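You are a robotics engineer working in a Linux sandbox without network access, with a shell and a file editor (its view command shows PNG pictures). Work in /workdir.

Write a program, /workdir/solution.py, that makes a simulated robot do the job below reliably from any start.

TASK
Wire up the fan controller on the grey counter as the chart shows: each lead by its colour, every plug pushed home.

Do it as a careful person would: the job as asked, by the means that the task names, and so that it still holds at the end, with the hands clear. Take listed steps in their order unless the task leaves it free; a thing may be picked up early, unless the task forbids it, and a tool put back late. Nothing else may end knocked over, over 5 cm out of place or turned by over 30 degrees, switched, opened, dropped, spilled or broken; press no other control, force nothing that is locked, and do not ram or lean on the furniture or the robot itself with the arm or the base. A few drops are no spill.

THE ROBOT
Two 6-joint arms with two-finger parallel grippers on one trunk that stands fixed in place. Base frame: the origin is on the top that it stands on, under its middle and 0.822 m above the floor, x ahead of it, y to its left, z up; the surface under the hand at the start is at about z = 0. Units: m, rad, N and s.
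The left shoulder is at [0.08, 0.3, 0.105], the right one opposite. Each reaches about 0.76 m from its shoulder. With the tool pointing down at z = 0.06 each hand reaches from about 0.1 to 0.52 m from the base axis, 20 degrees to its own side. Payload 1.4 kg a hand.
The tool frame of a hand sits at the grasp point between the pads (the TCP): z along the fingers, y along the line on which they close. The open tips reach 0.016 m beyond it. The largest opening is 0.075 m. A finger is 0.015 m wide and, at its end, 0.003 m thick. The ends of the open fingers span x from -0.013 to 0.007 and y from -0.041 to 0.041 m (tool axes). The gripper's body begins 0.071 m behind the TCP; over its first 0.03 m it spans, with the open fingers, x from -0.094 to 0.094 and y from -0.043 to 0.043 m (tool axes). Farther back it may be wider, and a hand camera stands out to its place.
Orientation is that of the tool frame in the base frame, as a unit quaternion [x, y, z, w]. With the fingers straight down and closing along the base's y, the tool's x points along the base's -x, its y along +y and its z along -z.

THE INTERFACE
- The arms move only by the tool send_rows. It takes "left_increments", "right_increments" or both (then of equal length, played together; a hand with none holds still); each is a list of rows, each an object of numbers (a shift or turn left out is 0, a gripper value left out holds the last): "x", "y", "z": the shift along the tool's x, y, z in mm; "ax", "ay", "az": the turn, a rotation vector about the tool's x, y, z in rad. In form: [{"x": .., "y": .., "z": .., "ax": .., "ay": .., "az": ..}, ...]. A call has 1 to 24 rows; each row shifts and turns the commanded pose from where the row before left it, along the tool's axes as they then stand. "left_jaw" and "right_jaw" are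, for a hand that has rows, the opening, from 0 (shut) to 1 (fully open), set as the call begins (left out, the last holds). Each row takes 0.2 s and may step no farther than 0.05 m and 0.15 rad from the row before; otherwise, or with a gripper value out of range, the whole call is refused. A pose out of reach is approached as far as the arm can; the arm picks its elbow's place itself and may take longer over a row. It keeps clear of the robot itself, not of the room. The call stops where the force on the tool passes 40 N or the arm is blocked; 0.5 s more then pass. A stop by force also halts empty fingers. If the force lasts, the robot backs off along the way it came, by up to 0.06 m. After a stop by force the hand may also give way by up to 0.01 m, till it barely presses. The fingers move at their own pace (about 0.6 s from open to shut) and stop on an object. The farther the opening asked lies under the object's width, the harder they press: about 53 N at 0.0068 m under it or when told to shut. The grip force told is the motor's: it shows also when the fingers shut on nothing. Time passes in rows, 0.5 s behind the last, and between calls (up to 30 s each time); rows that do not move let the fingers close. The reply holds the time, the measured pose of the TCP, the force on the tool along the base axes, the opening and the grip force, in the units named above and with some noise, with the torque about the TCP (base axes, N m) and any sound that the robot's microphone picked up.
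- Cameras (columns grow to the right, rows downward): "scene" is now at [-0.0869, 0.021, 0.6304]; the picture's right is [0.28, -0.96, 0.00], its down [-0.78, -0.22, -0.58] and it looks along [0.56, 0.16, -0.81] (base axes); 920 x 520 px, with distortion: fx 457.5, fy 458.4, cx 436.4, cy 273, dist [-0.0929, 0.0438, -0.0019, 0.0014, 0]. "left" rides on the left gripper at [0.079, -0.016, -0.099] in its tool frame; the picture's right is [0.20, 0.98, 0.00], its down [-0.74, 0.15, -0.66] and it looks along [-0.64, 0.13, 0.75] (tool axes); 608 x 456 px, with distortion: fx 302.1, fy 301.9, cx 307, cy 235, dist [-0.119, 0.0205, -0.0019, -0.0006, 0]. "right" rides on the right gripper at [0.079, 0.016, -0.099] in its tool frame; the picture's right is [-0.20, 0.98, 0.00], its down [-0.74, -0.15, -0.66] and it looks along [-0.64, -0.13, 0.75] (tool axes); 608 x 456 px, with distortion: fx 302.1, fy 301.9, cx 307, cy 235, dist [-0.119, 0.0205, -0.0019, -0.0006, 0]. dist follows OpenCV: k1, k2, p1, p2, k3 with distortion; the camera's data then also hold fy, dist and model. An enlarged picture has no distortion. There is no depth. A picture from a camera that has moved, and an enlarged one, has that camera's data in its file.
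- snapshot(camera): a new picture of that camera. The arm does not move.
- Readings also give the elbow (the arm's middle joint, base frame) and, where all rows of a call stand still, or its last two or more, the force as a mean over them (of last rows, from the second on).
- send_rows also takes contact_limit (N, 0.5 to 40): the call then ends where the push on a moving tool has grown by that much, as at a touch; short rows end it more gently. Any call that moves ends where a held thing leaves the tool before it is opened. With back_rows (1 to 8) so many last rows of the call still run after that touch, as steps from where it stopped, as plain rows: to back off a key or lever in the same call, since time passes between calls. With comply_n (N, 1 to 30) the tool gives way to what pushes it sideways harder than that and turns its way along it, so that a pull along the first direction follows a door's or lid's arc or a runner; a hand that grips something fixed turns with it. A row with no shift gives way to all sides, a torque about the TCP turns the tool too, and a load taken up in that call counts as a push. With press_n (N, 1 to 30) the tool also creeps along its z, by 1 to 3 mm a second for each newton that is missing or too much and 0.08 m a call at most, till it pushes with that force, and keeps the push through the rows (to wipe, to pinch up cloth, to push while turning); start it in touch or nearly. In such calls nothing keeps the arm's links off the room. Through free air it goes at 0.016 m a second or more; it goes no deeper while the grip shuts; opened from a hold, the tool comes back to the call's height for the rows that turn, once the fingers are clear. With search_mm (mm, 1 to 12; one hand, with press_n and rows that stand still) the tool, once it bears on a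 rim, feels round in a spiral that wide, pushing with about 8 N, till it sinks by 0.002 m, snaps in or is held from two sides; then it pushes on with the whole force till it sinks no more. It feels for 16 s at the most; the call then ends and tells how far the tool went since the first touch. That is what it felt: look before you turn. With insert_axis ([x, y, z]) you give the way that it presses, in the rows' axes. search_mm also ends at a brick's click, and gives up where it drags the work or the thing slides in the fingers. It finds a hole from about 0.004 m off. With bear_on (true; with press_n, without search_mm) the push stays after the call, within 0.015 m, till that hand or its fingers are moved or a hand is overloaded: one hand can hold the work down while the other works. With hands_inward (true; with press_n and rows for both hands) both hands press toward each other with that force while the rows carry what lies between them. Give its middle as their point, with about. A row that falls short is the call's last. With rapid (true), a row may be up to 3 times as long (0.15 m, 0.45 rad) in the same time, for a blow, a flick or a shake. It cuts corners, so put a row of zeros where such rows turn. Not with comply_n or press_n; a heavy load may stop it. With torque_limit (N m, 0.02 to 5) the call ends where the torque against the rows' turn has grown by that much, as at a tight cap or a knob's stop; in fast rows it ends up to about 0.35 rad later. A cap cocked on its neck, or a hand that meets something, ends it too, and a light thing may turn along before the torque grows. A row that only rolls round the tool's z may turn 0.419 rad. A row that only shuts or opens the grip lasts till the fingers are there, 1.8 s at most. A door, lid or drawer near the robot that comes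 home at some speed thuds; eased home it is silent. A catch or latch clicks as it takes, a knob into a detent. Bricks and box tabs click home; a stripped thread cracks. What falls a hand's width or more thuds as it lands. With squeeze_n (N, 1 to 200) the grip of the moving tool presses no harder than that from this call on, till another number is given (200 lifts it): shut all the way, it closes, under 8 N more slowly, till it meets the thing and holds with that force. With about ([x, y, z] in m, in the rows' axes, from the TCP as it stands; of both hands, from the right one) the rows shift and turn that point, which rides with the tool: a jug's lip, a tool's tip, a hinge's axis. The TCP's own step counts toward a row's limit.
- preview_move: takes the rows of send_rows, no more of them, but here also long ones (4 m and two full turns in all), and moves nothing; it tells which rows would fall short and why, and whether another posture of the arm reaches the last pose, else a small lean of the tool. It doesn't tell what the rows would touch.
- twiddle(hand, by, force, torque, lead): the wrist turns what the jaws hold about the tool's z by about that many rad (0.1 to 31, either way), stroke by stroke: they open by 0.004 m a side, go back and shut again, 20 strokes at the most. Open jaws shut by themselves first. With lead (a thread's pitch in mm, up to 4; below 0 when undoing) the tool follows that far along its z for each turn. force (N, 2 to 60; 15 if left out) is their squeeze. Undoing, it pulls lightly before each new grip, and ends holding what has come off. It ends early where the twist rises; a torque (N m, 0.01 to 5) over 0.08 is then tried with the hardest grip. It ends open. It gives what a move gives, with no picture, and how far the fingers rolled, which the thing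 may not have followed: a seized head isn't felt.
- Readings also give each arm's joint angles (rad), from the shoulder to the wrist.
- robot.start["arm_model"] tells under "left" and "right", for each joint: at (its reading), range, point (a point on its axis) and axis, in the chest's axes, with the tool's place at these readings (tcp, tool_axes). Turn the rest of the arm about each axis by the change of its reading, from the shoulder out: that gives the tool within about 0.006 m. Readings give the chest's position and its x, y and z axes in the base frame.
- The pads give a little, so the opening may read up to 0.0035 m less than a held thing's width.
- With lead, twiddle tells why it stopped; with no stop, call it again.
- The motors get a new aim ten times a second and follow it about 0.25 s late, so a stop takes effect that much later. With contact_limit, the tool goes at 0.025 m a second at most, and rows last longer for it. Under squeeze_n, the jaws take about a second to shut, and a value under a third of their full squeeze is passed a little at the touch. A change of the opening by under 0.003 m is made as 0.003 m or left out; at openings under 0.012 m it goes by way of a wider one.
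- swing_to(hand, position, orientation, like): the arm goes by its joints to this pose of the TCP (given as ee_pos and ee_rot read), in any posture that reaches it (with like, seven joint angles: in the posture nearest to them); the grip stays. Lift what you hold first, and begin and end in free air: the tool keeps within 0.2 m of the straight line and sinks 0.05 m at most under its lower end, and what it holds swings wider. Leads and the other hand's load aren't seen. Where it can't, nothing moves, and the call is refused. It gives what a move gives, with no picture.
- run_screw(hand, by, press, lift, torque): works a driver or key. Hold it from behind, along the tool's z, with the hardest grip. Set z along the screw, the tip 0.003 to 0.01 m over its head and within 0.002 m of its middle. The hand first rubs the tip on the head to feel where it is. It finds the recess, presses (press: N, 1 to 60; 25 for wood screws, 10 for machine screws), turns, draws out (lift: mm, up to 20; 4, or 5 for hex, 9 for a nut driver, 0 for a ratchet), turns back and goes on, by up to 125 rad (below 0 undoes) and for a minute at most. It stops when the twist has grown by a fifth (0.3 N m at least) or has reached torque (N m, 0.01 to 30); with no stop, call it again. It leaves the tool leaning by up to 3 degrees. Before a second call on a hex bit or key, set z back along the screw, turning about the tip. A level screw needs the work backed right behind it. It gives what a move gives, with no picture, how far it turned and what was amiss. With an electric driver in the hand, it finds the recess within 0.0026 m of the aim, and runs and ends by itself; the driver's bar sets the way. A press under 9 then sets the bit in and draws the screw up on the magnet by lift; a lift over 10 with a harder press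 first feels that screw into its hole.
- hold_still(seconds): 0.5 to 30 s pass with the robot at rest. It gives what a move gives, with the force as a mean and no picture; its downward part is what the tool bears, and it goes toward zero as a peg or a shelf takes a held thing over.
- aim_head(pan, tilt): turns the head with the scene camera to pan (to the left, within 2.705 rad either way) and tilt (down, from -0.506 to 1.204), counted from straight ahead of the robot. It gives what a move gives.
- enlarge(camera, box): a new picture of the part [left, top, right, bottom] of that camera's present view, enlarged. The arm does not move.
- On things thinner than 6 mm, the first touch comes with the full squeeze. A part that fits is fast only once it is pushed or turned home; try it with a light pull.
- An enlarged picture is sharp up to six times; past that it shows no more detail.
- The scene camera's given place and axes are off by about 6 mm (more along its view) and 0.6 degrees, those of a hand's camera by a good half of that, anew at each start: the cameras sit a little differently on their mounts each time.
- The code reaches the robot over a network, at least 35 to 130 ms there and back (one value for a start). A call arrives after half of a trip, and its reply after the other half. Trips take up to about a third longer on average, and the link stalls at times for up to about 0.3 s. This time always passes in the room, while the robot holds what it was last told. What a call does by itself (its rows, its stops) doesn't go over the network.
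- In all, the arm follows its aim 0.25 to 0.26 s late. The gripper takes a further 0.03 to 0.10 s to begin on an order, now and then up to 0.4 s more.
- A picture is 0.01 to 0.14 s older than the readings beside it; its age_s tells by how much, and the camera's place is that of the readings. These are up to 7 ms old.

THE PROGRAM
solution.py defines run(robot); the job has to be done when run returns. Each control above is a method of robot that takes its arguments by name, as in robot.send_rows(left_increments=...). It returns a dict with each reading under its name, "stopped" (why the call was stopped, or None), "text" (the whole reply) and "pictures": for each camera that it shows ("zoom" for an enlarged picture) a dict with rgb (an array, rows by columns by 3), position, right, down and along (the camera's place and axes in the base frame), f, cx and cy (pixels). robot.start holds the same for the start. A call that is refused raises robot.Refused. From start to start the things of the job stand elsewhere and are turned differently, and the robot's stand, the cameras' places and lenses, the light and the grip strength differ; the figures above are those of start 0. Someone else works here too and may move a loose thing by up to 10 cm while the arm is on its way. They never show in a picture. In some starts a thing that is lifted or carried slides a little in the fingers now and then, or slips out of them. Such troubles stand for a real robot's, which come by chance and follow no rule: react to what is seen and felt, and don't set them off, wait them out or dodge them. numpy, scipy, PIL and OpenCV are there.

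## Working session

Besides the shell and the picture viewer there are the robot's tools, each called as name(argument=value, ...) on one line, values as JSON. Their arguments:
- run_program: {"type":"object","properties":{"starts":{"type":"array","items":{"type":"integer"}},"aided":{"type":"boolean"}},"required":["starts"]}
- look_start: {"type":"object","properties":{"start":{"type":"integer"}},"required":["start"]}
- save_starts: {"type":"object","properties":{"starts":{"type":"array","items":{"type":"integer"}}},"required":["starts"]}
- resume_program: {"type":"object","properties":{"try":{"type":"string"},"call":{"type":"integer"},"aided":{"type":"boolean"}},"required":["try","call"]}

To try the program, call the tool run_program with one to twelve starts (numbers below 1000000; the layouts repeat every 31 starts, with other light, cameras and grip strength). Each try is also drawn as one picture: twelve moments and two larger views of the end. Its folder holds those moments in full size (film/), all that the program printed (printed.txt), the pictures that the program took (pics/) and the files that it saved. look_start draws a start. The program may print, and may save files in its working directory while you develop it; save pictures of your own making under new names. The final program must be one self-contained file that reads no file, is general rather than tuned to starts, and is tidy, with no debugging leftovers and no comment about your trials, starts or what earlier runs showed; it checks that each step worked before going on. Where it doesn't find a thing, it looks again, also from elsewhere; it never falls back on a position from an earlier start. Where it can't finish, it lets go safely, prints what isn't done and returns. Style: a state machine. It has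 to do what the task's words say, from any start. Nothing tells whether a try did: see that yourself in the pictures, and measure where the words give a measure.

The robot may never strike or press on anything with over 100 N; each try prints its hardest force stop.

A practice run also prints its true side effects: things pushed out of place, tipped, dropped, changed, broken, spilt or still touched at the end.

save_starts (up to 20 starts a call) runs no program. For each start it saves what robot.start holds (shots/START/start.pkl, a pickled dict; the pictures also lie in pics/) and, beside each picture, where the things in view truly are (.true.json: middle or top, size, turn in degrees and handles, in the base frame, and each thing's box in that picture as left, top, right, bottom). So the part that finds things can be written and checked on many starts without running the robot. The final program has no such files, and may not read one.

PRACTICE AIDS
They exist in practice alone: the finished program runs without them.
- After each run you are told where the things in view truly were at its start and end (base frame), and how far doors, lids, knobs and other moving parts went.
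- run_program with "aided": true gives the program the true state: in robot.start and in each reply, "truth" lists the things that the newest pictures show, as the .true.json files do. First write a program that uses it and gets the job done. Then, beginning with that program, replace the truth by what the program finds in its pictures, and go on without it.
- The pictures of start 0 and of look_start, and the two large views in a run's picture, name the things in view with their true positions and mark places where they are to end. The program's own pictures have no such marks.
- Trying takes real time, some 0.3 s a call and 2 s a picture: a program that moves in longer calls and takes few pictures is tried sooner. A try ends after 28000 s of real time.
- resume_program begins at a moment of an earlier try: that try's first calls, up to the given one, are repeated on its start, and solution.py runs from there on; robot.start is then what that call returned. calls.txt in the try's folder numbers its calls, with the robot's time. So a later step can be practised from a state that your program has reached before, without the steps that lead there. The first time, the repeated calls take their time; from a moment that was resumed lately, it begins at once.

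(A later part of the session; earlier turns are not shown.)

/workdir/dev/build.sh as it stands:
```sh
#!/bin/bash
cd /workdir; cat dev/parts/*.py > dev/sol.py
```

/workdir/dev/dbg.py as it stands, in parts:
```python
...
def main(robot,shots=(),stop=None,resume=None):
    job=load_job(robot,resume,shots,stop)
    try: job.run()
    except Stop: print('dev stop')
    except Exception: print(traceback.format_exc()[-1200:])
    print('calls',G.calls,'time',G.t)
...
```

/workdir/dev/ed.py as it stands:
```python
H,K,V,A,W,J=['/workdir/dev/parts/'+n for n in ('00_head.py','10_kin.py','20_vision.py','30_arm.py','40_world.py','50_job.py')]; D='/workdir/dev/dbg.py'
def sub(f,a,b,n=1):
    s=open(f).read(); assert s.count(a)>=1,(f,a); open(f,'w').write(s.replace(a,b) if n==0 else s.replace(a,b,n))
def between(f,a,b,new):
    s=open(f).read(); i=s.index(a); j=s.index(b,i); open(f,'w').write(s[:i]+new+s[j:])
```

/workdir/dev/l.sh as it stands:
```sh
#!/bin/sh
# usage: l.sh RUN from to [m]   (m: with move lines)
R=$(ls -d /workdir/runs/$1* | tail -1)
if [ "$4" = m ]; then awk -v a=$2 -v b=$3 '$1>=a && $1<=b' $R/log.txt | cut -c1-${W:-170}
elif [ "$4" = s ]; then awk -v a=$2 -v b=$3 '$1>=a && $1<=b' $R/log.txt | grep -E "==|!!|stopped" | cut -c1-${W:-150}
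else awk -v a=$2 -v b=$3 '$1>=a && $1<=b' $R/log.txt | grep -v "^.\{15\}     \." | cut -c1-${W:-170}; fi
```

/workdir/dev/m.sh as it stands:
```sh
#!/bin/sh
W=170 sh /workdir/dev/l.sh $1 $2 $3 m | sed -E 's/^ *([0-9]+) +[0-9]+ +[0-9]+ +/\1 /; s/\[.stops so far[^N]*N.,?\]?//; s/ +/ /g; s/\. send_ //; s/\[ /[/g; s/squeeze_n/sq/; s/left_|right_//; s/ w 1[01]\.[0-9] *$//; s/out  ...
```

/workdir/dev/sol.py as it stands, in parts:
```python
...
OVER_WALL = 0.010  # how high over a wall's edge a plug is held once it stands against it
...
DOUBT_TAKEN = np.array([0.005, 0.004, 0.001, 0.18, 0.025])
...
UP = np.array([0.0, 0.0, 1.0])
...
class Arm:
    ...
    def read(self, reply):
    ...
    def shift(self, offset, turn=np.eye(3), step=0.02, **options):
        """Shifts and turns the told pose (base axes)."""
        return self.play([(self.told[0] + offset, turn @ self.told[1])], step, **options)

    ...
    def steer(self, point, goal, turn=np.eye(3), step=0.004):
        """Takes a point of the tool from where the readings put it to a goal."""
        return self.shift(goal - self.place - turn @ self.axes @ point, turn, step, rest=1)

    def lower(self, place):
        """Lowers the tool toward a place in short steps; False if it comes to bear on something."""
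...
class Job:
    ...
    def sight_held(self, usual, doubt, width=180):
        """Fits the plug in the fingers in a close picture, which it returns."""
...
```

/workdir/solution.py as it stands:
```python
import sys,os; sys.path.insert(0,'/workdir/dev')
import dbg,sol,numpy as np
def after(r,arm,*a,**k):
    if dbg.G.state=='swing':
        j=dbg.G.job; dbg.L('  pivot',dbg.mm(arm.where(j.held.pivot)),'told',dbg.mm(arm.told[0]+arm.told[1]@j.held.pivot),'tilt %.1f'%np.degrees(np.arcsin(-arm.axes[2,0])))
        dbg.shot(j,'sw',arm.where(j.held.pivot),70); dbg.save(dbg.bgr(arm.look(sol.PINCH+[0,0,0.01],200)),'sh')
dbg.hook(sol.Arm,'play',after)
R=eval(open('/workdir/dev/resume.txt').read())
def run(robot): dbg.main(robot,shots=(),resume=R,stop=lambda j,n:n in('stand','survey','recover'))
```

```bash
cd /workdir && grep -v "^ *[0-9]* *[0-9]* *[0-9]* *held" runs/046_start2/log.txt | cut -c16-150; cat > dev/mont.py <<'E'
import sys,glob,cv2,numpy as np
run,pat,cols,w=sys.argv[1],sys.argv[2],int(sys.argv[3]),int(sys.argv[4]); a,b=(int(sys.argv[5]),int(sys.argv[6])) if len(sys.argv)>5 else (0,99999)
fs=[f for f in sorted(glob.glob('/workdir/runs/%s*/dbg/*%s*.jpg'%(run,pat))) if a<=int(f.split('/')[-1][:4])<=b]
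ims=[]
for f in fs:
    im=cv2.imread(f); im=cv2.resize(im,(w,int(w*.75)),interpolation=cv2.INTER_AREA); cv2.putText(im,f.split('/')[-1][:-4],(3,14),0,0.5,(0,0,255),1); ims.append(im)
while len(ims)%cols: ims.append(np.zeros_like(ims[0]))
cv2.imwrite('/workdir/view/m0.png',np.vstack([np.hstack(ims[i:i+cols]) for i in range(0,len(ims),cols)]))
E
python dev/mont.py 046_start2 _s 6 260 390 425
```

```text
== swing red controller POWER left
     . send_ l 3  p [321.8  32.5  45.6] F [ 2.3 -1.4 -0.5] w 10.1 
  pivot [321.5  21.6  37.8] told [340.4  20.6  51. ] tilt 38.8
     . send_ l 3  p [326.   36.8  50. ] F [ 1.1 -0.8  0. ] w 10.1 
  pivot [325.9  25.8  42.3] told [340.6  27.6  53.4] tilt 39.2
     . send_ l 3  p [325.9  42.9  49. ] F [ 1.5 -1.4  0.3] w 10.1 
  pivot [325.7  31.9  41.4] told [340.7  34.6  51.5] tilt 39.8
     . send_ l 3  p [325.8  44.4  50.8] F [ 0.9 -4.2 -1.5] w 10.1 
  pivot [325.5  33.2  43.5] told [340.8  41.6  50.7] tilt 41.3
     . send_ l 2  p [324.8  43.   50.5] F [-1.1 -0.1  0.1] w 10.1 
  pivot [324.5  31.8  43.1] told [340.7  36.6  50.7] tilt 40.7
     . send_ l 4 {'squeeze_n': 2, 'left_jaw': 0.0} p [325.   42.7  50.1] F [-1.6 -0.5 -0.4] w 10.8 
  pivot [324.7  31.6  42.7] told [340.7  36.6  50.7] tilt 40.6
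     . send_ l 4  p [328.2  44.1  54.8] F [-1.2 -1.1  0.8] w 10.8 
  pivot [327.9  33.7  46.3] told [341.6  43.   52. ] tilt 34.9
     . send_ l 4  p [327.6  46.1  55.1] F [-0.7 -2.3  1.5] w 11.0 
  pivot [327.4  36.5  45.8] told [339.4  50.4  51.3] tilt 30.1
     . send_ l 4  p [326.4  53.7  55.5] F [-0.4 -2.4  0.6] w 11.0 
  pivot [326.4  44.9  45.4] told [337.7  57.9  51.9] tilt 25.3
     . send_ l 2  p [325.8  54.3  56.2] F [-0.4 -1.5 -0.2] w 10.8 
  pivot [325.7  46.2  45.6] told [337.1  59.   53.2] tilt 21.7
     . send_ l 2  p [325.6  54.9  57.6] F [-0.4 -0.3 -0.3] w 10.8 
  pivot [325.5  47.2  46.7] told [337.2  60.1  54.4] tilt 19.5
     . send_ l 2  p [325.5  54.9  57.6] F [-0.8 -2.  -0.1] w 10.8 
  pivot [325.4  47.2  46.6] told [337.4  60.3  54.5] tilt 19.4
     . send_ l 4 {'squeeze_n': 200, 'left_jaw': 0.0} p [325.7  55.   57.7] F [-1.1 -1.8 -0.8] w 10.1 
  pivot [325.6  47.3  46.7] told [337.4  60.3  54.5] tilt 19.3
     . send_ l 1  p [323.   51.6  55.7] F [-1.4  0.3 -0.9] w 10.1 
  pivot [322.9  44.3  44.5] told [337.2  48.3  54.5] tilt 17.5
     . send_ l 4  p [323.4  52.6  88.1] F [-0.4 -0.4  0.1] w 10.1 
  pivot [323.2  45.4  76.8] told [337.2  48.3  89.5] tilt 16.9
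```

View /workdir/view/m0.png

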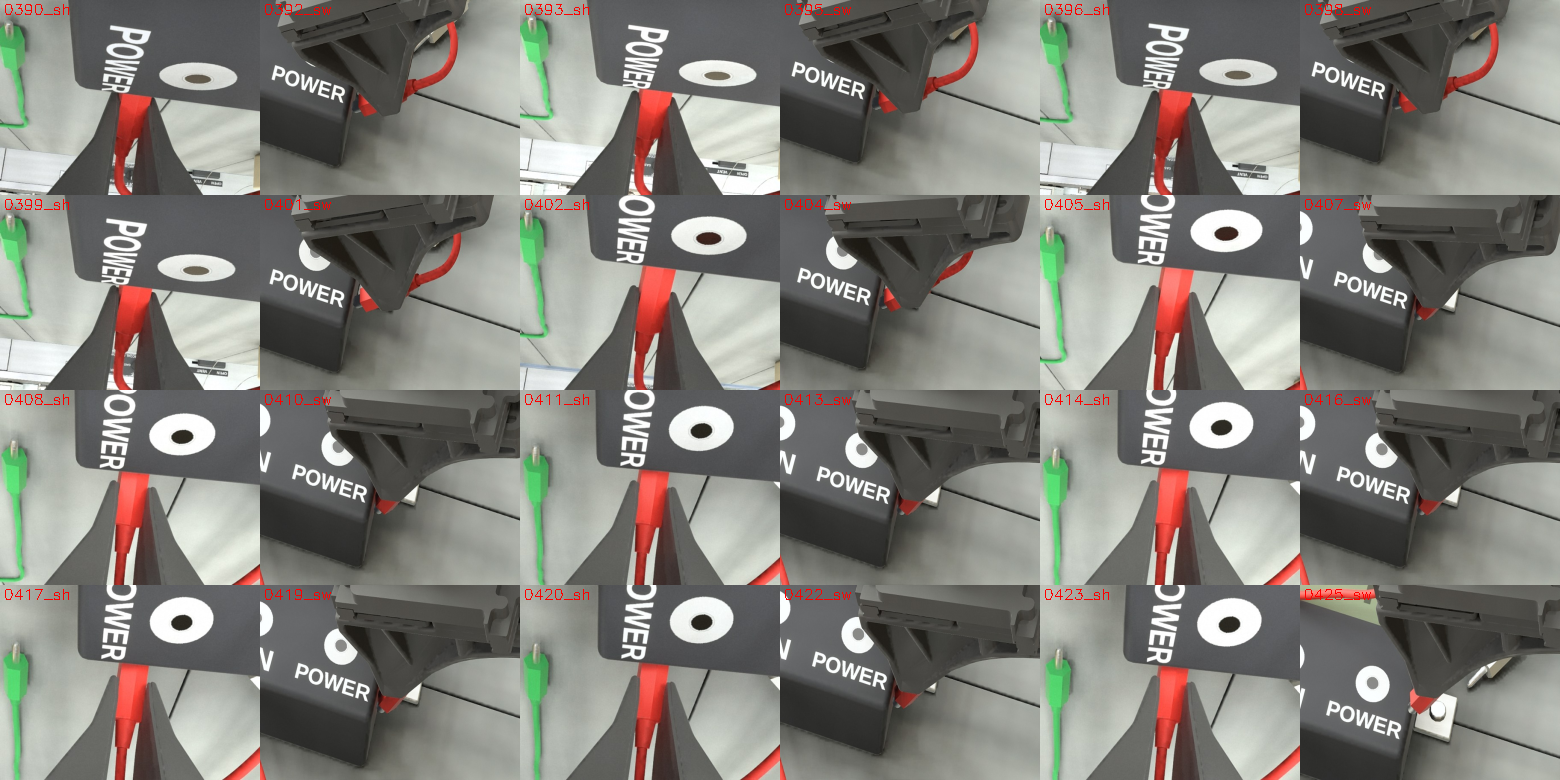

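```bash
cd /workdir && echo "('045_start2',407)" > dev/resume.txt; sed -i "s/arm.where(j.held.pivot),70)/arm.where(j.held.pivot)-[0,0,0.008],50)/" solution.py; sh dev/m.sh 045_start2 397 422 | cut -c1-120
```

```text
397 held 1.13 [21.1 -5.7 0.1] [37.9 0.3 15.8]
397 == stand red controller POWER left
398 l 9 p [307.8 61.8 101.4] F [-0.3 -0.3 -0.9]
399 l 4 p [316.7 68.8 93.5] F [-1.7 0.5 0.2]
400 l 1 p [316.8 68.4 90.8] F [0.1 -0.6 1.6]
401 l 1 p [317.6 67.9 87.3] F [0.9 -0.3 -0.2]
402 l 1 p [317.6 68.4 83.7] F [-0.7 -0.2 0.1]
403 l 1 p [318. 68. 79.6] F [0. 0. 0.6]
404 l 1 p [316.9 69. 75.7] F [0.9 -0.3 5.2]
405 l 1 p [320.5 65.9 85. ] F [0.2 0. -0.9]
406 l 6 p [320.6 31.1 85.2] F [-1.3 1. -0.9]
407 l 7 p [319.2 32.7 54.6] F [0. 0.5 1. ]
407 == swing red controller POWER left
408 l 3 p [318.6 39.4 49.4] F [-0.2 -0.5 0. ]
409 l 3 p [319.2 45.4 51.6] F [1. -0.5 -0.3]
410 l 3 p [320.5 47.6 52.8] F [1.3 -3.8 0.1]
411 l 2 p [321.2 45.7 54.8] F [-2. 1.2 -0.4]
412 l 4 {'sq': 2, 'jaw': 0.0} p [322.2 46.2 55.1] F [-0.1 -1.3 0.9]
413 l 3 p [321.6 47.5 52.3] F [1.4 -2.4 0.1]
414 l 3 p [321.1 49.9 53.6] F [0.5 -3. 0. ]
415 l 3 p [321.4 53. 54.7] F [0.1 -3.3 0.1]
416 l 2 p [321.3 54.7 54.6] F [0.9 -4.2 1. ]
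417 l 2 p [320.9 55.1 54.6] F [0.1 -3.1 -0.3]
418 l 2 p [320.8 56. 53.6] F [0.4 -4.4 -0.1]
419 l 4 {'sq': 200, 'jaw': 0.0} p [320.7 56.2 53.5] F [0.8 -4.9 0.2]
420 l 1 p [317.3 52.4 52.8] F [-0.9 0.5 -1.7]
421 l 4 p [318.2 52.9 84.6] F [-0.2 0.5 -0.3]
422 held 1.12 [20.7 -6.7 0.2] [37.2 -0.1 15.6]
422 == stand red controller POWER left
422 == carry red controller POWER left
```

resume_program(try="045_start2", call=407)

```text
start 2: the program ran to its end; ended at 570 s after 43 calls; force stops 0; side effects: red lead b is still touched; red lead is still touched; picture: runs/047_start2/film.png
truly, at the start (base frame, m): yellow lead middle [0.354, 0.481, 0.002]; yellow plug middle [0.385, 0.352, 0.006], turned -157.0 degrees; yellow plug middle [0.425, 0.369, 0.006], turned 23.0 degrees; green lead middle [0.23, -0.13, 0.002]; green plug middle [0.227, 0.003, 0.006], turned 172.0 degrees; green plug middle [0.27, -0.003, 0.006], turned -8.0 degrees; white lead middle [0.375, -0.201, 0.004]; white plug middle [0.401, -0.07, 0.006], turned -37.0 degrees; white plug middle [0.441, -0.085, 0.006], turned -17.0 degrees; blue lead middle [0.204, 0.493, 0.002]; blue plug middle [0.192, 0.363, 0.006], turned -176.0 degrees; blue plug middle [0.236, 0.366, 0.006], turned -176.0 degrees; red lead middle [0.229, 0.216, 0.002]; red plug middle [0.178, 0.095, 0.006], turned 166.0 degrees; red plug middle [0.22, 0.085, 0.006], turned 131.0 degrees; orange lead middle [0.384, -0.181, 0.004]
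truly, at the end (base frame, m): yellow lead middle [0.354, 0.481, 0.002]; yellow plug middle [0.385, 0.352, 0.006], turned -157.0 degrees; yellow plug middle [0.425, 0.369, 0.006], turned 23.0 degrees; green lead middle [0.23, -0.13, 0.002]; green plug middle [0.227, 0.003, 0.006], turned 172.0 degrees; green plug middle [0.27, -0.003, 0.006], turned -8.0 degrees; white lead middle [0.499, -0.067, 0.044]; white plug middle [0.4, 0.013, 0.008], turned -133.0 degrees; white plug middle [0.43, 0.03, 0.008], turned -161.0 degrees; blue lead middle [0.204, 0.493, 0.002]; blue plug middle [0.236, 0.366, 0.006], turned -176.0 degrees; red lead middle [0.309, 0.084, 0.049]; red plug middle [0.153, 0.039, 0.006], turned -68.0 degrees; red plug middle [0.317, 0.046, 0.067], turned 111.0 degrees; orange lead middle [0.534, -0.1, 0.069]; orange plug middle [0.52, -0.068, 0.054], turned 93.0 degrees
dev stop
calls 450 time 569.3
```

```bash
cd /workdir && cat runs/047_start2/log.txt | cut -c1-5,16-150 | grep -v send_ ; grep send_ runs/047_start2/log.txt | sed -E 's/.*F/F/' | tr '\n' ' '; python dev/mont.py 047_start2 _sw 5 310 400 450
```

```text
 407 == swing red controller POWER left
 408   pivot [318.   31.   40.3] told [336.5  29.9  51.9] tilt 15.9
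 411   pivot [318.8  36.5  42.6] told [336.6  36.9  54.5] tilt 16.0
 414   pivot [319.8  38.5  43.1] told [336.7  43.9  54.7] tilt 17.5
 417   pivot [320.9  36.3  45.4] told [336.6  38.9  54.7] tilt 17.3
 420   pivot [321.1  36.2  45. ] told [336.6  38.9  54.7] tilt 16.8
 423   pivot [321.7  38.4  43.7] told [335.4  43.7  54. ] tilt 17.3
 426   pivot [321.3  41.3  45. ] told [333.6  48.5  55.2] tilt 18.1
 429   pivot [321.1  43.1  45.7] told [332.2  52.2  55.4] tilt 18.3
 432   pivot [320.9  45.5  46.1] told [331.1  55.5  55. ] tilt 18.6
 435   pivot [319.9  46.1  45.1] told [330.2  57.1  54.2] tilt 18.7
 438   pivot [320.   46.8  45.2] told [330.2  58.3  54.5] tilt 19.0
 441   pivot [319.9  46.9  45.1] told [330.2  58.3  54.5] tilt 19.0
 444   pivot [316.1  43.6  44.2] told [330.   46.3  54.5] tilt 17.1
 447   pivot [316.8  43.9  76. ] told [330.   46.3  89.5] tilt 16.7
 450   held 1.12 [20.7 -6.9  0.2] [37.  -0.1 15.8]
F [ 2.4 -1.9 -0.3] w 10.1  F [ 1.1 -1.1  0.3] w 10.1  F [ 0.  -1.6  0.2] w 10.1  F [-1.2  0.7 -1. ] w 10.1  F [-1.1  0.9 -0.5] w 10.8  F [ 1.2 -3.7  0.7] w 10.8  F [ 1.3 -2.8  1.1] w 10.8  F [ 0.9 -2.6  0.6] w 10.8  F [ 1.9 -4.8  0.9] w 10.8  F [ 2.1 -4.1  0.5] w 10.8  F [ 1.8 -3.   0.9] w 10.8  F [-0.3 -2.6 -0.8] w 10.1  F [-1.   0.6 -0.3] w 10.1  F [-0.1 -0.2 -0.5] w 10.1  
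```

View /workdir/view/m0.png

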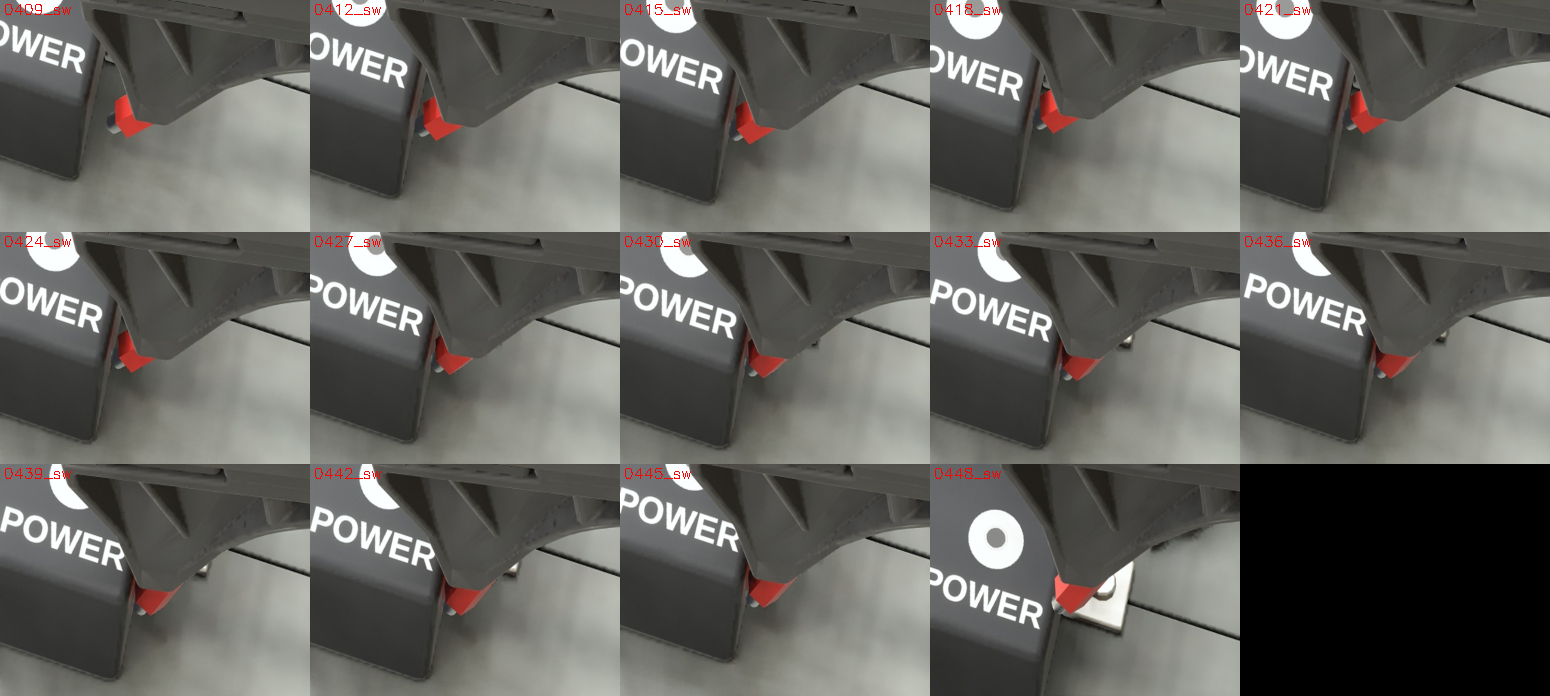

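```bash
cd /workdir && python dev/mont.py 047_start2 _sh 5 310 400 450
```

```text
(no output)
```

View /workdir/view/m0.png

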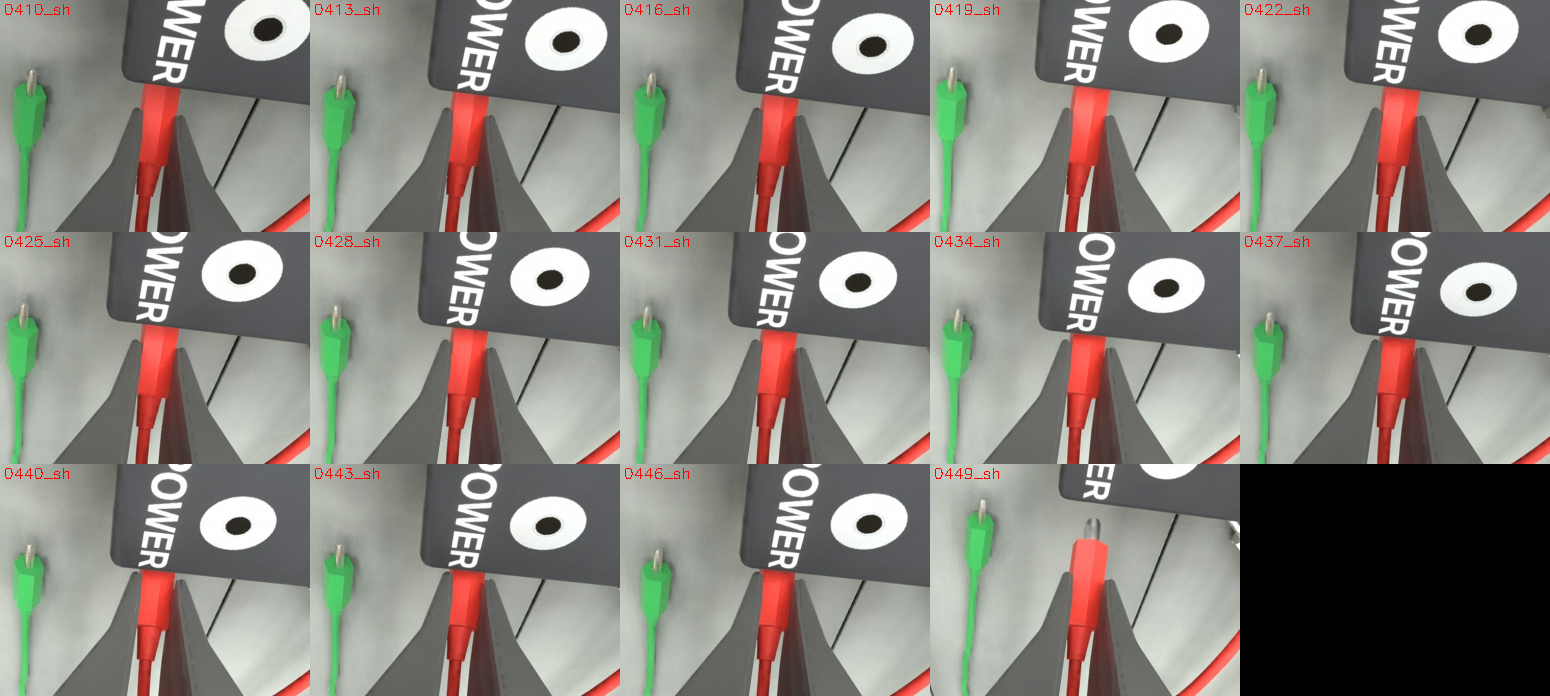

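```bash
cd /workdir && python - <<'E'
import cv2,numpy as np
ims=[]
for n in (409,415,424,433,439,442,445,448):
    im=cv2.imread('runs/047_start2/dbg/%04d_sw.jpg'%n); h,w=im.shape[:2]
    im=cv2.resize(im[h//4:3*h//4,w//4:3*w//4],(390,292),interpolation=cv2.INTER_CUBIC); im=np.clip((im/255.)**0.7*255,0,255).astype(np.uint8); cv2.putText(im,str(n),(3,14),0,0.5,(0,255,255),1); ims.append(im)
cv2.imwrite('view/m0.png',np.vstack([np.hstack(ims[:4]),np.hstack(ims[4:])]))
E
```

```text
(no output)
```

View /workdir/view/m0.png

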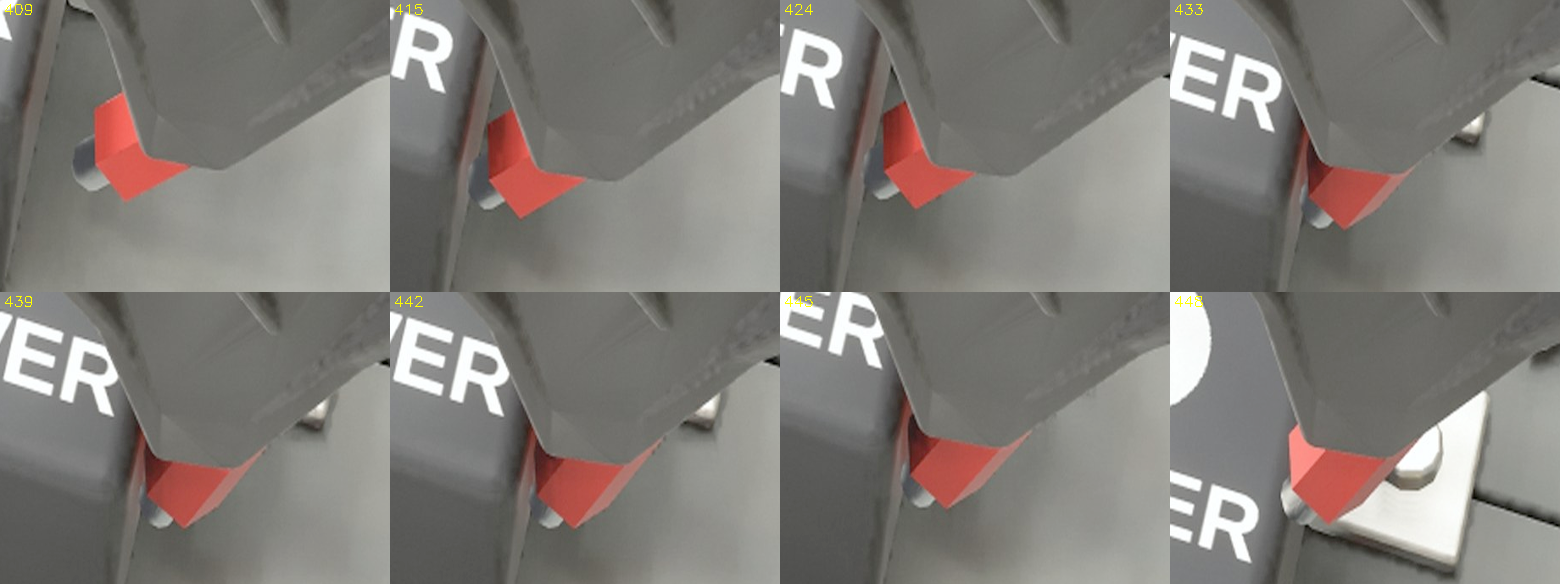

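```bash
cd /workdir && python - <<'E'
import sys; sys.path.insert(0,'dev')
from ed import *
between(J,"        if not arm.lower(arm.place - 0.03 * UP):","        self.fixture = spot[2]",'''        touched = not arm.lower(arm.place - 0.03 * UP)
        place, axes = arm.place, arm.axes
        arm.shift(0.012 * UP, rest=1)
        self.sight_held(held.pose, DOUBT_TAKEN)  # the touch turns it a little
        held = self.held
        if touched:
            spot[2] = (place + axes @ held.tip)[2] + 0.001
        arm.steer(held.tip, spot + 0.008 * UP - 0.034 * inward, step=0.008)
        arm.steer(held.tip, spot + (OVER_WALL - held.length) * UP - 0.034 * inward, step=0.006)
''')
E
sh dev/build.sh; grep -n "def stand" -A32 dev/sol.py | tail -18
cat > solution.py <<'E'
import sys,os; sys.path.insert(0,'/workdir/dev')
import dbg,sol,numpy as np
R=eval(open('/workdir/dev/resume.txt').read())
def run(robot): dbg.main(robot,shots=(),resume=R,stop=lambda j,n:n in('carry','survey','recover'))
E
echo "('045_start2',370)" > dev/resume.txt
```

```text
1482-        touched = not arm.lower(arm.place - 0.03 * UP)
1483-        place, axes = arm.place, arm.axes
1484-        arm.shift(0.012 * UP, rest=1)
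1485-        self.sight_held(held.pose, DOUBT_TAKEN)  # the touch turns it a little
1486-        held = self.held
1487-        if touched:
1488-            spot[2] = (place + axes @ held.tip)[2] + 0.001
1489-        arm.steer(held.tip, spot + 0.008 * UP - 0.034 * inward, step=0.008)
1490-        arm.steer(held.tip, spot + (OVER_WALL - held.length) * UP - 0.034 * inward, step=0.006)
1491-        self.fixture = spot[2], *self.fixture[1:]
1492-        return self.swing
1493-
1494-    def swing(self):
1495-        """Leads the hand over the plug's tip in a light grip, so that the wall swings the plug upright."""
1496-        arm, held = self.arm, self.held
1497-        top, inward, first, last = self.fixture
1498-        for count in range(8):
1499-            before = arm.where(held.tip)
```

resume_program(try="045_start2", call=370)

```text
start 2: the program ran to its end; ended at 533 s after 27 calls; force stops 0; side effects: red lead b is still touched; red lead is still touched; picture: runs/048_start2/film.png
truly, at the start (base frame, m): yellow lead middle [0.354, 0.481, 0.002]; yellow plug middle [0.385, 0.352, 0.006], turned -157.0 degrees; yellow plug middle [0.425, 0.369, 0.006], turned 23.0 degrees; green lead middle [0.23, -0.13, 0.002]; green plug middle [0.227, 0.003, 0.006], turned 172.0 degrees; green plug middle [0.27, -0.003, 0.006], turned -8.0 degrees; white lead middle [0.375, -0.201, 0.004]; white plug middle [0.401, -0.07, 0.006], turned -37.0 degrees; white plug middle [0.441, -0.085, 0.006], turned -17.0 degrees; blue lead middle [0.204, 0.493, 0.002]; blue plug middle [0.192, 0.363, 0.006], turned -176.0 degrees; blue plug middle [0.236, 0.366, 0.006], turned -176.0 degrees; red lead middle [0.229, 0.216, 0.002]; red plug middle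 [0.178, 0.095, 0.006], turned 166.0 degrees; red plug middle [0.22, 0.085, 0.006], turned 131.0 degrees; orange lead middle [0.384, -0.181, 0.004]
truly, at the end (base frame, m): yellow lead middle [0.354, 0.481, 0.002]; yellow plug middle [0.385, 0.352, 0.006], turned -157.0 degrees; yellow plug middle [0.425, 0.369, 0.006], turned 23.0 degrees; green lead middle [0.23, -0.13, 0.002]; green plug middle [0.227, 0.003, 0.006], turned 172.0 degrees; green plug middle [0.27, -0.003, 0.006], turned -8.0 degrees; white lead middle [0.499, -0.067, 0.044]; white plug middle [0.4, 0.013, 0.008], turned -133.0 degrees; blue lead middle [0.204, 0.493, 0.002]; blue plug middle [0.236, 0.366, 0.006], turned -176.0 degrees; red lead middle [0.308, 0.088, 0.05]; red plug middle [0.15, 0.039, 0.006], turned -66.0 degrees; red plug middle [0.322, 0.05, 0.072], turned 111.0 degrees; orange lead middle [0.534, -0.1, 0.069]; orange plug middle [0.52, -0.068, 0.054], turned 93.0 degrees; orange plug middle [0.52, -0.19, 0.054], turned -110.0 degrees
dev stop
calls 397 time 532.9
```

```bash
cd /workdir && sh dev/m.sh 048_start2 370 400 | cut -c1-120
```

```text
370 == stand red controller POWER left
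371 l 24 p [285.7 71.4 98.4] F [-1.6 0.1 0.1]
372 l 3 p [303.2 63.6 95.5] F [-0.2 0. 0.8]
373 l 4 p [321.6 58.6 82.5] F [-0.8 0.4 -0.9]
374 l 1 p [321.8 57.3 80.6] F [0.1 0.2 0.9]
375 l 1 p [322. 58.1 76.8] F [-0.3 -0.4 -0.3]
376 l 1 p [322.6 57.4 72.9] F [0.2 0.1 0.4]
377 l 1 p [322.3 55.3 71.7] F [-0.3 -0.1 4. ]
378 l 2 p [325. 54.7 79.1] F [0.7 -0.9 -1.7]
379 held 1.09 [19. -3. 0.3] [79. -0.2 10.3]
380 l 5 p [317.5 25.8 82.4] F [-1.5 1. -0.7]
381 l 7 p [321.1 24.7 51.9] F [-0.6 0.1 -0.5]
381 == swing red controller POWER left
382 l 3 p [321.7 32.1 47.3] F [0.1 -0.4 -0.5]
383 l 3 p [325.9 37.1 49.7] F [0.7 -2.1 0. ]
384 l 3 p [326.4 43.1 51.7] F [1.1 -1.3 -0.7]
385 l 3 p [325.9 45.6 52.6] F [1.3 -2.5 -0.7]
386 l 2 p [324.5 43.9 52.2] F [-0.9 -0.3 -0.7]
387 l 4 {'sq': 2, 'jaw': 0.0} p [325.2 43.8 52.2] F [-0.5 -0.4 1.1]
388 l 4 p [328.5 45.1 57.6] F [-1.3 -2.2 0. ]
389 l 4 p [327.5 50.3 58.6] F [-0.9 -1.3 0.1]
390 l 3 p [326.2 53.9 58.8] F [-0.8 -1.7 1.1]
391 l 3 p [325.9 55.5 59.8] F [-1.4 -1.2 1. ]
392 l 2 p [326.1 56.8 60.7] F [-1. -1.7 0.3]
393 l 2 p [325.9 57.7 60.8] F [-0.2 -2.2 -0.1]
394 l 4 {'sq': 200, 'jaw': 0.0} p [325.9 57.9 60.3] F [0.5 -4.2 -0.2]
395 l 1 p [323.3 54.4 59.5] F [-0.7 0.6 -0.8]
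396 l 4 p [323.3 57.8 90.7] F [-0.7 0.1 -1.7]
397 held 1.11 [21.3 -6. -0. ] [33.3 0.1 15.8]
397 == stand red controller POWER left
```

```bash
cd /workdir && sh dev/m.sh 045_start2 86 125 | cut -c1-120; sh dev/m.sh 045_start2 148 172 | cut -c1-120
```

```text
86 held 1.03 [19.9 -6. 0. ] [36.8 0.3 27.8]
86 == stand orange battery LIGHT right
86 == carry orange battery LIGHT right
87 r 16 p [491.5 -74.6 94.9] F [1.1 1. -0.2]
88 r 6 p [493.4 -75.6 84.7] F [-2.3 -0.2 0.2]
89 held 0.94 [20.1 -6.1 -0. ] [36.7 0.4 28.1]
89 ring 0.35 moved [-25.8 8.9 -3.7] to_hole [-1.6 12.9 -7.8] plug [8.7 2.3]
90 held 1.01 [20. -5.9 0. ] [36.6 0.3 28.1]
90 == aim orange battery LIGHT right
91 r 9 p [485.8 -63.4 80.9] F [0.6 0.7 0.8]
92 held 1.00 [20. -6. 0.] [36.5 0. 27.6]
92 ring 0.31 moved [0.8 -0.1 0.3] to_hole [0.4 -1.2 -5.2] plug [-0.7 -0.3]
93 r 8 p [486. -64.3 80.5] F [-0.1 -0.1 -0.1]
94 held 1.00 [20. -6. -0.] [36.6 0.1 27.6]
94 ring 0.27 moved [0.2 0.1 -0. ] to_hole [0.4 -0. -4.8] plug [-0.6 -0.2]
94 == carry orange battery LIGHT right
95 r 8 p [488.6 -66.7 97. ] F [0.5 0.4 -1.3]
96 r 6 p [481.9 -70.5 85.4] F [-0.6 0.4 0.2]
97 held 0.99 [20. -6. 0.] [37. 0.2 28.3]
97 ring 0.41 moved [5.5 -26.4 -11.8] to_hole [25.7 -18.3 -18.6] plug [4.5 9.3]
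98 held 1.04 [19.9 -6. 0. ] [37. 0.2 27.7]
98 == aim orange battery LIGHT right
99 r 14 p [505.6 -87.4 77.8] F [-4.6 -1.1 8.5]
100 held 0.87 [19.9 -6. 0. ] [37.3 0.3 28.1]
100 held 0.88 [20.2 -7. -0.1] [38.5 0.4 28.2]
100 ring 0.17 moved [-1.3 3.2 4.6] to_hole [-2.1 -6.2 -7.8] plug [0.5 -2.3]
100 == carry orange battery LIGHT right
101 r 8 p [488.2 -74.9 90.6] F [0.6 0.1 -1.1]
102 r 6 p [483.8 -79. 80.7] F [-2. 0.6 -0.7]
103 held 0.90 [20. -6. 0.] [36.8 0.2 28.5]
103 ring 0.33 moved [-12.3 13.1 -2.9] to_hole [11.2 17.8 -8.5] plug [9.2 4.6]
104 held 0.98 [19.9 -5.6 0.1] [36.5 0.1 27.9]
104 == aim orange battery LIGHT right
105 r 10 p [492.3 -66.7 77.9] F [-2.3 -1. 4.1]
106 held 0.91 [19.8 -5.6 0. ] [36.7 0.3 27.7]
106 ring 0.31 moved [1.6 -0.5 2.5] to_hole [-2.7 2.2 -5.2] plug [-1.2 0.2]
107 r 8 p [490.2 -62.1 78.1] F [-2.5 -1.7 7. ]
108 held 0.97 [19.8 -5.6 0. ] [36.8 0.3 27.7]
108 ring 0.31 moved [-0.3 1.9 0.2] to_hole [-1.1 -1. -5.3] plug [-1.5 -0.5]
109 r 7 p [490.3 -63. 77.9] F [-2.4 -1.6 7.9]
110 held 0.95 [19.8 -5.5 0.1] [36.7 0.2 27.7]
110 ring 0.31 moved [0.8 -1.2 -0.2] to_hole [-0.5 -1.5 -5.5] plug [-1.8 -0.8]
111 r 7 p [490.1 -63.4 77.5] F [-3.6 -2.5 5.9]
112 held 0.95 [19.7 -5.4 0.1] [36.7 0.1 27.9]
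112 ring 0.32 moved [0.2 0.2 -0.3] to_hole [-0.3 -1.1 -5.5] plug [-2.1 -1.1]
113 r 8 p [489.9 -64.3 77.8] F [-5. -2.8 8.1]
114 held 0.94 [19.8 -5.5 0.1] [37. -0. 28.]
114 ring 0.28 moved [0.2 -1.1 -0.9] to_hole [1.7 -0.3 -6.1] plug [0.4 0.5]
114 == carry orange battery LIGHT right
115 r 8 p [485.6 -72.2 91.5] F [1. 0.5 -0.6]
116 r 6 p [481.3 -74.9 82.6] F [-0.6 -0.3 0. ]
117 held 0.94 [19.9 -5.6 0.1] [36.6 0.2 28.4]
117 ring 0.37 moved [14.2 -19.2 -7.4] to_hole [32.1 -12. -16.6] plug [1.4 9.2]
118 held 1.01 [19.8 -5.4 0.1] [36.8 0.1 27.9]
118 == aim orange battery LIGHT right
119 r 15 p [514.2 -87.1 77.2] F [-6.1 -2.8 11.4]
120 held 0.76 [19.9 -5.1 -0.1] [37.6 -0.4 27. ]
120 held 0.90 [18.9 -6.4 -0.2] [48.1 0.6 27.4]
120 ring 0.17 moved [-1. 1.7 -2. ] to_hole [1.2 -3.6 -14.3] plug [9.7 2.9]
120 == carry orange battery LIGHT right
121 r 8 p [486.2 -76.4 88.5] F [-0.1 0.3 -0.6]
122 r 6 p [482.8 -79.3 78.4] F [-1.3 -1. 4. ]
123 held 0.82 [19. -6.5 -0. ] [47.5 -0.1 28.5]
123 ring 0.43 moved [-13.5 18.4 27. ] to_hole [2. 22.2 18.1] plug [-0.6 5.5]
124 held 0.90 [18.9 -6.7 -0.1] [48.2 0.2 27.8]
124 == aim orange battery LIGHT right
124 == stand orange battery LIGHT right
125 r 14 p [482.3 -167.3 104. ] F [-4.1 -0.2 -1.9]
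148 held 1.01 [19.7 -6.2 0.1] [35.4 0.5 27.4]
148 == stand orange battery LIGHT right
148 == carry orange battery LIGHT right
149 r 16 p [478. -77.8 92. ] F [2.1 1.1 0.1]
150 r 6 p [480.7 -77. 83.2] F [-1.6 -0.8 -0.7]
151 held 0.94 [19.7 -6.2 0. ] [35.3 0.4 28.3]
151 ring 0.35 moved [0.2 -23.7 -0.9] to_hole [18.2 -11.9 -8.2] plug [0.5 14.2]
152 held 1.01 [19.7 -6.1 0.1] [34.9 0.2 27.9]
152 == aim orange battery LIGHT right
153 r 13 p [501.1 -97.7 80.6] F [-2. -1.1 -0.3]
154 held 0.99 [19.7 -6. 0. ] [34.7 0.2 28.1]
154 ring 0.30 moved [-2.7 3.4 -4.3] to_hole [-4.9 2.3 -10.1] plug [0.1 -0.3]
154 == carry orange battery LIGHT right
155 r 8 p [483.9 -77.4 98.2] F [-0.1 -0.7 0.4]
156 r 6 p [481.6 -80. 84.5] F [-0.7 0.4 0.7]
157 held 0.94 [19.8 -6.1 0. ] [34.8 0.2 28.4]
157 ring 0.43 moved [-15.5 13.8 2.3] to_hole [6. 16.1 -5.5] plug [6.5 0.7]
158 held 1.03 [19.6 -6. 0.1] [34.8 0.2 28.1]
158 == aim orange battery LIGHT right
159 r 10 p [482.5 -65.8 79.6] F [-0.9 -1. 4.3]
160 held 1.03 [19.6 -6. 0.1] [35. 0.2 28. ]
160 ring 0.27 moved [-0.2 -1. -0.1] to_hole [1. 0.6 -1.6] plug [0.9 0.4]
160 == carry orange battery LIGHT right
161 r 8 p [484.3 -72.3 95.3] F [0. -0.8 -0.8]
162 r 6 p [480.2 -77.5 84.5] F [-1.2 -0.6 -1.3]
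163 held 0.91 [19.8 -5.7 -0.1] [36.2 -0.5 27.7]
163 held 0.93 [18.9 -6.4 -0.1] [43.1 0.3 28.4]
163 ring 0.40 moved [-1.4 -17.6 0.6] to_hole [15.7 -9.3 -7.6] plug [0.8 10.6]
164 held 0.97 [18.7 -5.4 0.1] [41.7 0.1 28.4]
164 == aim orange battery LIGHT right
165 r 12 p [479.7 -93.6 71. ] F [-5.3 -1.5 6.1]
166 held 0.99 [18.7 -5.5 0.1] [42.2 0.1 28.5]
166 ring 0.23 moved [0.8 -1.7 1.2] to_hole [19.3 -2.6 5.8] plug [5.2 0.2]
166 == carry orange battery LIGHT right
167 r 8 p [483.5 -74.5 92.2] F [0.4 -0.5 -1.3]
168 r 6 p [479.2 -80.2 82.8] F [-1.1 -1. 0.8]
169 held 0.91 [18.4 -5.2 -0.1] [44.3 -0.1 27.1]
169 ring 0.39 moved [2.2 -18.9 0.9] to_hole [20. -7.1 -7.8] plug [1.6 15.6]
170 held 0.95 [18.3 -6.2 -0.1] [47.4 0. 27.4]
170 == aim orange battery LIGHT right
170 == stand orange battery LIGHT right
171 r 15 p [482.5 -170.6 105.2] F [-2.2 -0.2 -1.1]
172 r 4 p [485.2 -173.3 91. ] F [-1.6 0.2 -0.6]
```

```bash
cd /workdir && python dev/mont.py 045_start2 held 4 390 86 106; sed -n '/^def ring_points/,/^def /p;/^def fit_ring/,/^# ---/p' dev/parts/20_vision.py; sed -n 262,280p dev/parts/50_job.py
```

```text
def ring_points(centres, leans, radius, count=48):
    turns = np.linspace(0, 2 * np.pi, count, endpoint=False)
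    flat = np.stack([np.cos(turns), np.sin(turns)], axis=-1) * radius
    return centres[:, None] + np.concatenate([np.broadcast_to(flat, (len(centres), count, 2)),
                                              -(leans @ flat.T)[..., None]], axis=-1)


def fit_ring(view, guess, radius, doubt, hidden, grey):
def fit_ring(view, guess, radius, doubt, hidden, grey):
    """Centre and upward normal of the socket's ring near guess, and the share of its rim that was seen.

    doubt tells how far off the guess may be across the view, along it and in lean; hidden marks the held plug's pixels.
    """
    edges = view.edge_map(0.02) * ~hidden[..., None]
    smooth = cv2.GaussianBlur((view.rgb * grey.mean() / grey).astype(np.float32), (0, 0), 1.5) + 20
    pale, plain = np.log(smooth.min(axis=2)), ramp(smooth.min(axis=2) / smooth.max(axis=2), 0.55, 0.75)
    basis = np.vstack([view.axes[:2], unit(guess - view.origin)])
    reach, depth, lean = doubt

    def score(trials, edges, gap):
        centres, leans = guess + trials[:, :3] @ basis, trials[:, 3:]
        rim, inner, outer = (view.project(ring_points(centres, leans, radius + shift)) for shift in (0, -gap, gap))
        tangent = unit(np.roll(rim, -1, axis=1) - np.roll(rim, 1, axis=1))
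        brighter = ramp(sample(pale, inner) - sample(pale, outer), 0, 0.05) * sample(plain, inner)
        seen = (edge_support(edges, rim - tangent, rim + tangent, 1) * (0.3 + 0.7 * brighter)).mean(axis=1)
        return seen - 0.02 * ((trials[:, 2:] / [depth, lean, lean]) ** 2).sum(axis=1)

    span = np.arange(-reach, reach, 0.0007)
    grid = lattice(span, span, [-depth, 0, depth] if depth > 0.01 else [0], [0], [0])
    wide = widen(edges, 0.0006 * view.scale(guess))
    scores = np.concatenate([score(part, wide, 0.0015) for part in np.array_split(grid, 1 + len(grid) // 8000)])
    spread, fits = np.array([0.0005, 0.0005, depth / 2, lean / 2, lean / 2]), []
    for _ in range(3):
        pose = grid[scores.argmax()]
        scores[norm(grid[:, :2] - pose[:2], axis=1) < 0.004] = -1
        pose, _ = climb(lambda t: score(t, wide, 0.0012), pose, spread, 6, 120)
        fits.append(climb(lambda t: score(t, edges, 0.0008), pose, 0.4 * spread, 10, 120))
        if fits[-1][1] > 0.6:
            break
    pose, value = max(fits, key=lambda fit: fit[1])
    return guess + pose[:3] @ basis, unit(np.array([*pose[3:], 1])), value


def fit_panel(view):
    """Place of the controller's middle socket, the turn of the panel and the fit's score, from the scene picture."""
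    step = 0.001
    xs, ys = np.arange(0.15, 0.72, step), np.arange(-0.45, 0.70, step)
    plane = np.stack(np.broadcast_arrays(xs[:, None], ys, TOP), axis=-1)
    top_view = sample(view.rgb.min(axis=2), view.project(plane))
    radius = np.hypot(*np.mgrid[-13:14, -13:14]) * step
    ring = (ramp(radius, RING_RADIUS + 0.0007, RING_RADIUS - 0.0007) * ramp(radius, 0.001, 0.004)).astype(np.float32)
    likeness = np.maximum(np.pad(cv2.matchTemplate(top_view, ring, cv2.TM_CCOEFF_NORMED), 13), 0) ** 2
    layout = np.array(list(SOCKETS.values()))

    def score(trials, image):
        cos, sin = trials[:, 3:] * np.cos(trials[:, 2:3]), trials[:, 3:] * np.sin(trials[:, 2:3])
        x = trials[:, :1] + cos * layout[:, 0] - sin * layout[:, 1]
        y = trials[:, 1:2] + sin * layout[:, 0] + cos * layout[:, 1]
        return sample(image, np.stack([y - ys[0], x - xs[0]], axis=-1) / step).mean(axis=1)

    grid = lattice(np.arange(0.18, 0.48, 0.004), np.arange(-0.05, 0.40, 0.004), np.linspace(-0.2, 0.2, 21), [1])
    wide = cv2.GaussianBlur(cv2.dilate(likeness, np.ones((5, 5), np.uint8)), (0, 0), 2)
    scores = np.concatenate([score(part, wide) for part in np.array_split(grid, 10)])
    pose, _ = climb(lambda trials: score(trials, wide), grid[scores.argmax()], [0.002, 0.002, 0.01, 0.01], 6)
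    pose, value = climb(lambda trials: score(trials, likeness), pose, [0.001, 0.001, 0.004, 0.004], 8)
    return pose[:2], pose[2], value
            righting = turn_between(up, UP)
            self.ring, self.level = arm.place + righting @ (ring - arm.place), righting @ self.level
        return score > 0.3

    def gauge_ring(self):
        """Corrects the ring's distance from the camera while the pin's tip rests on it."""
        scale = np.clip(1 + self.depth / (self.camera - self.ring)[2], 0.95, 1.05)
        self.ring, self.ring_radius = self.camera + scale * (self.ring - self.camera), scale * self.ring_radius

    @property
    def axes(self):
        """The tool's true axes."""
        return self.level @ self.arm.axes

    @property
    def camera(self):
        return self.arm.place + self.axes @ self.arm.lens.origin

    @property
```

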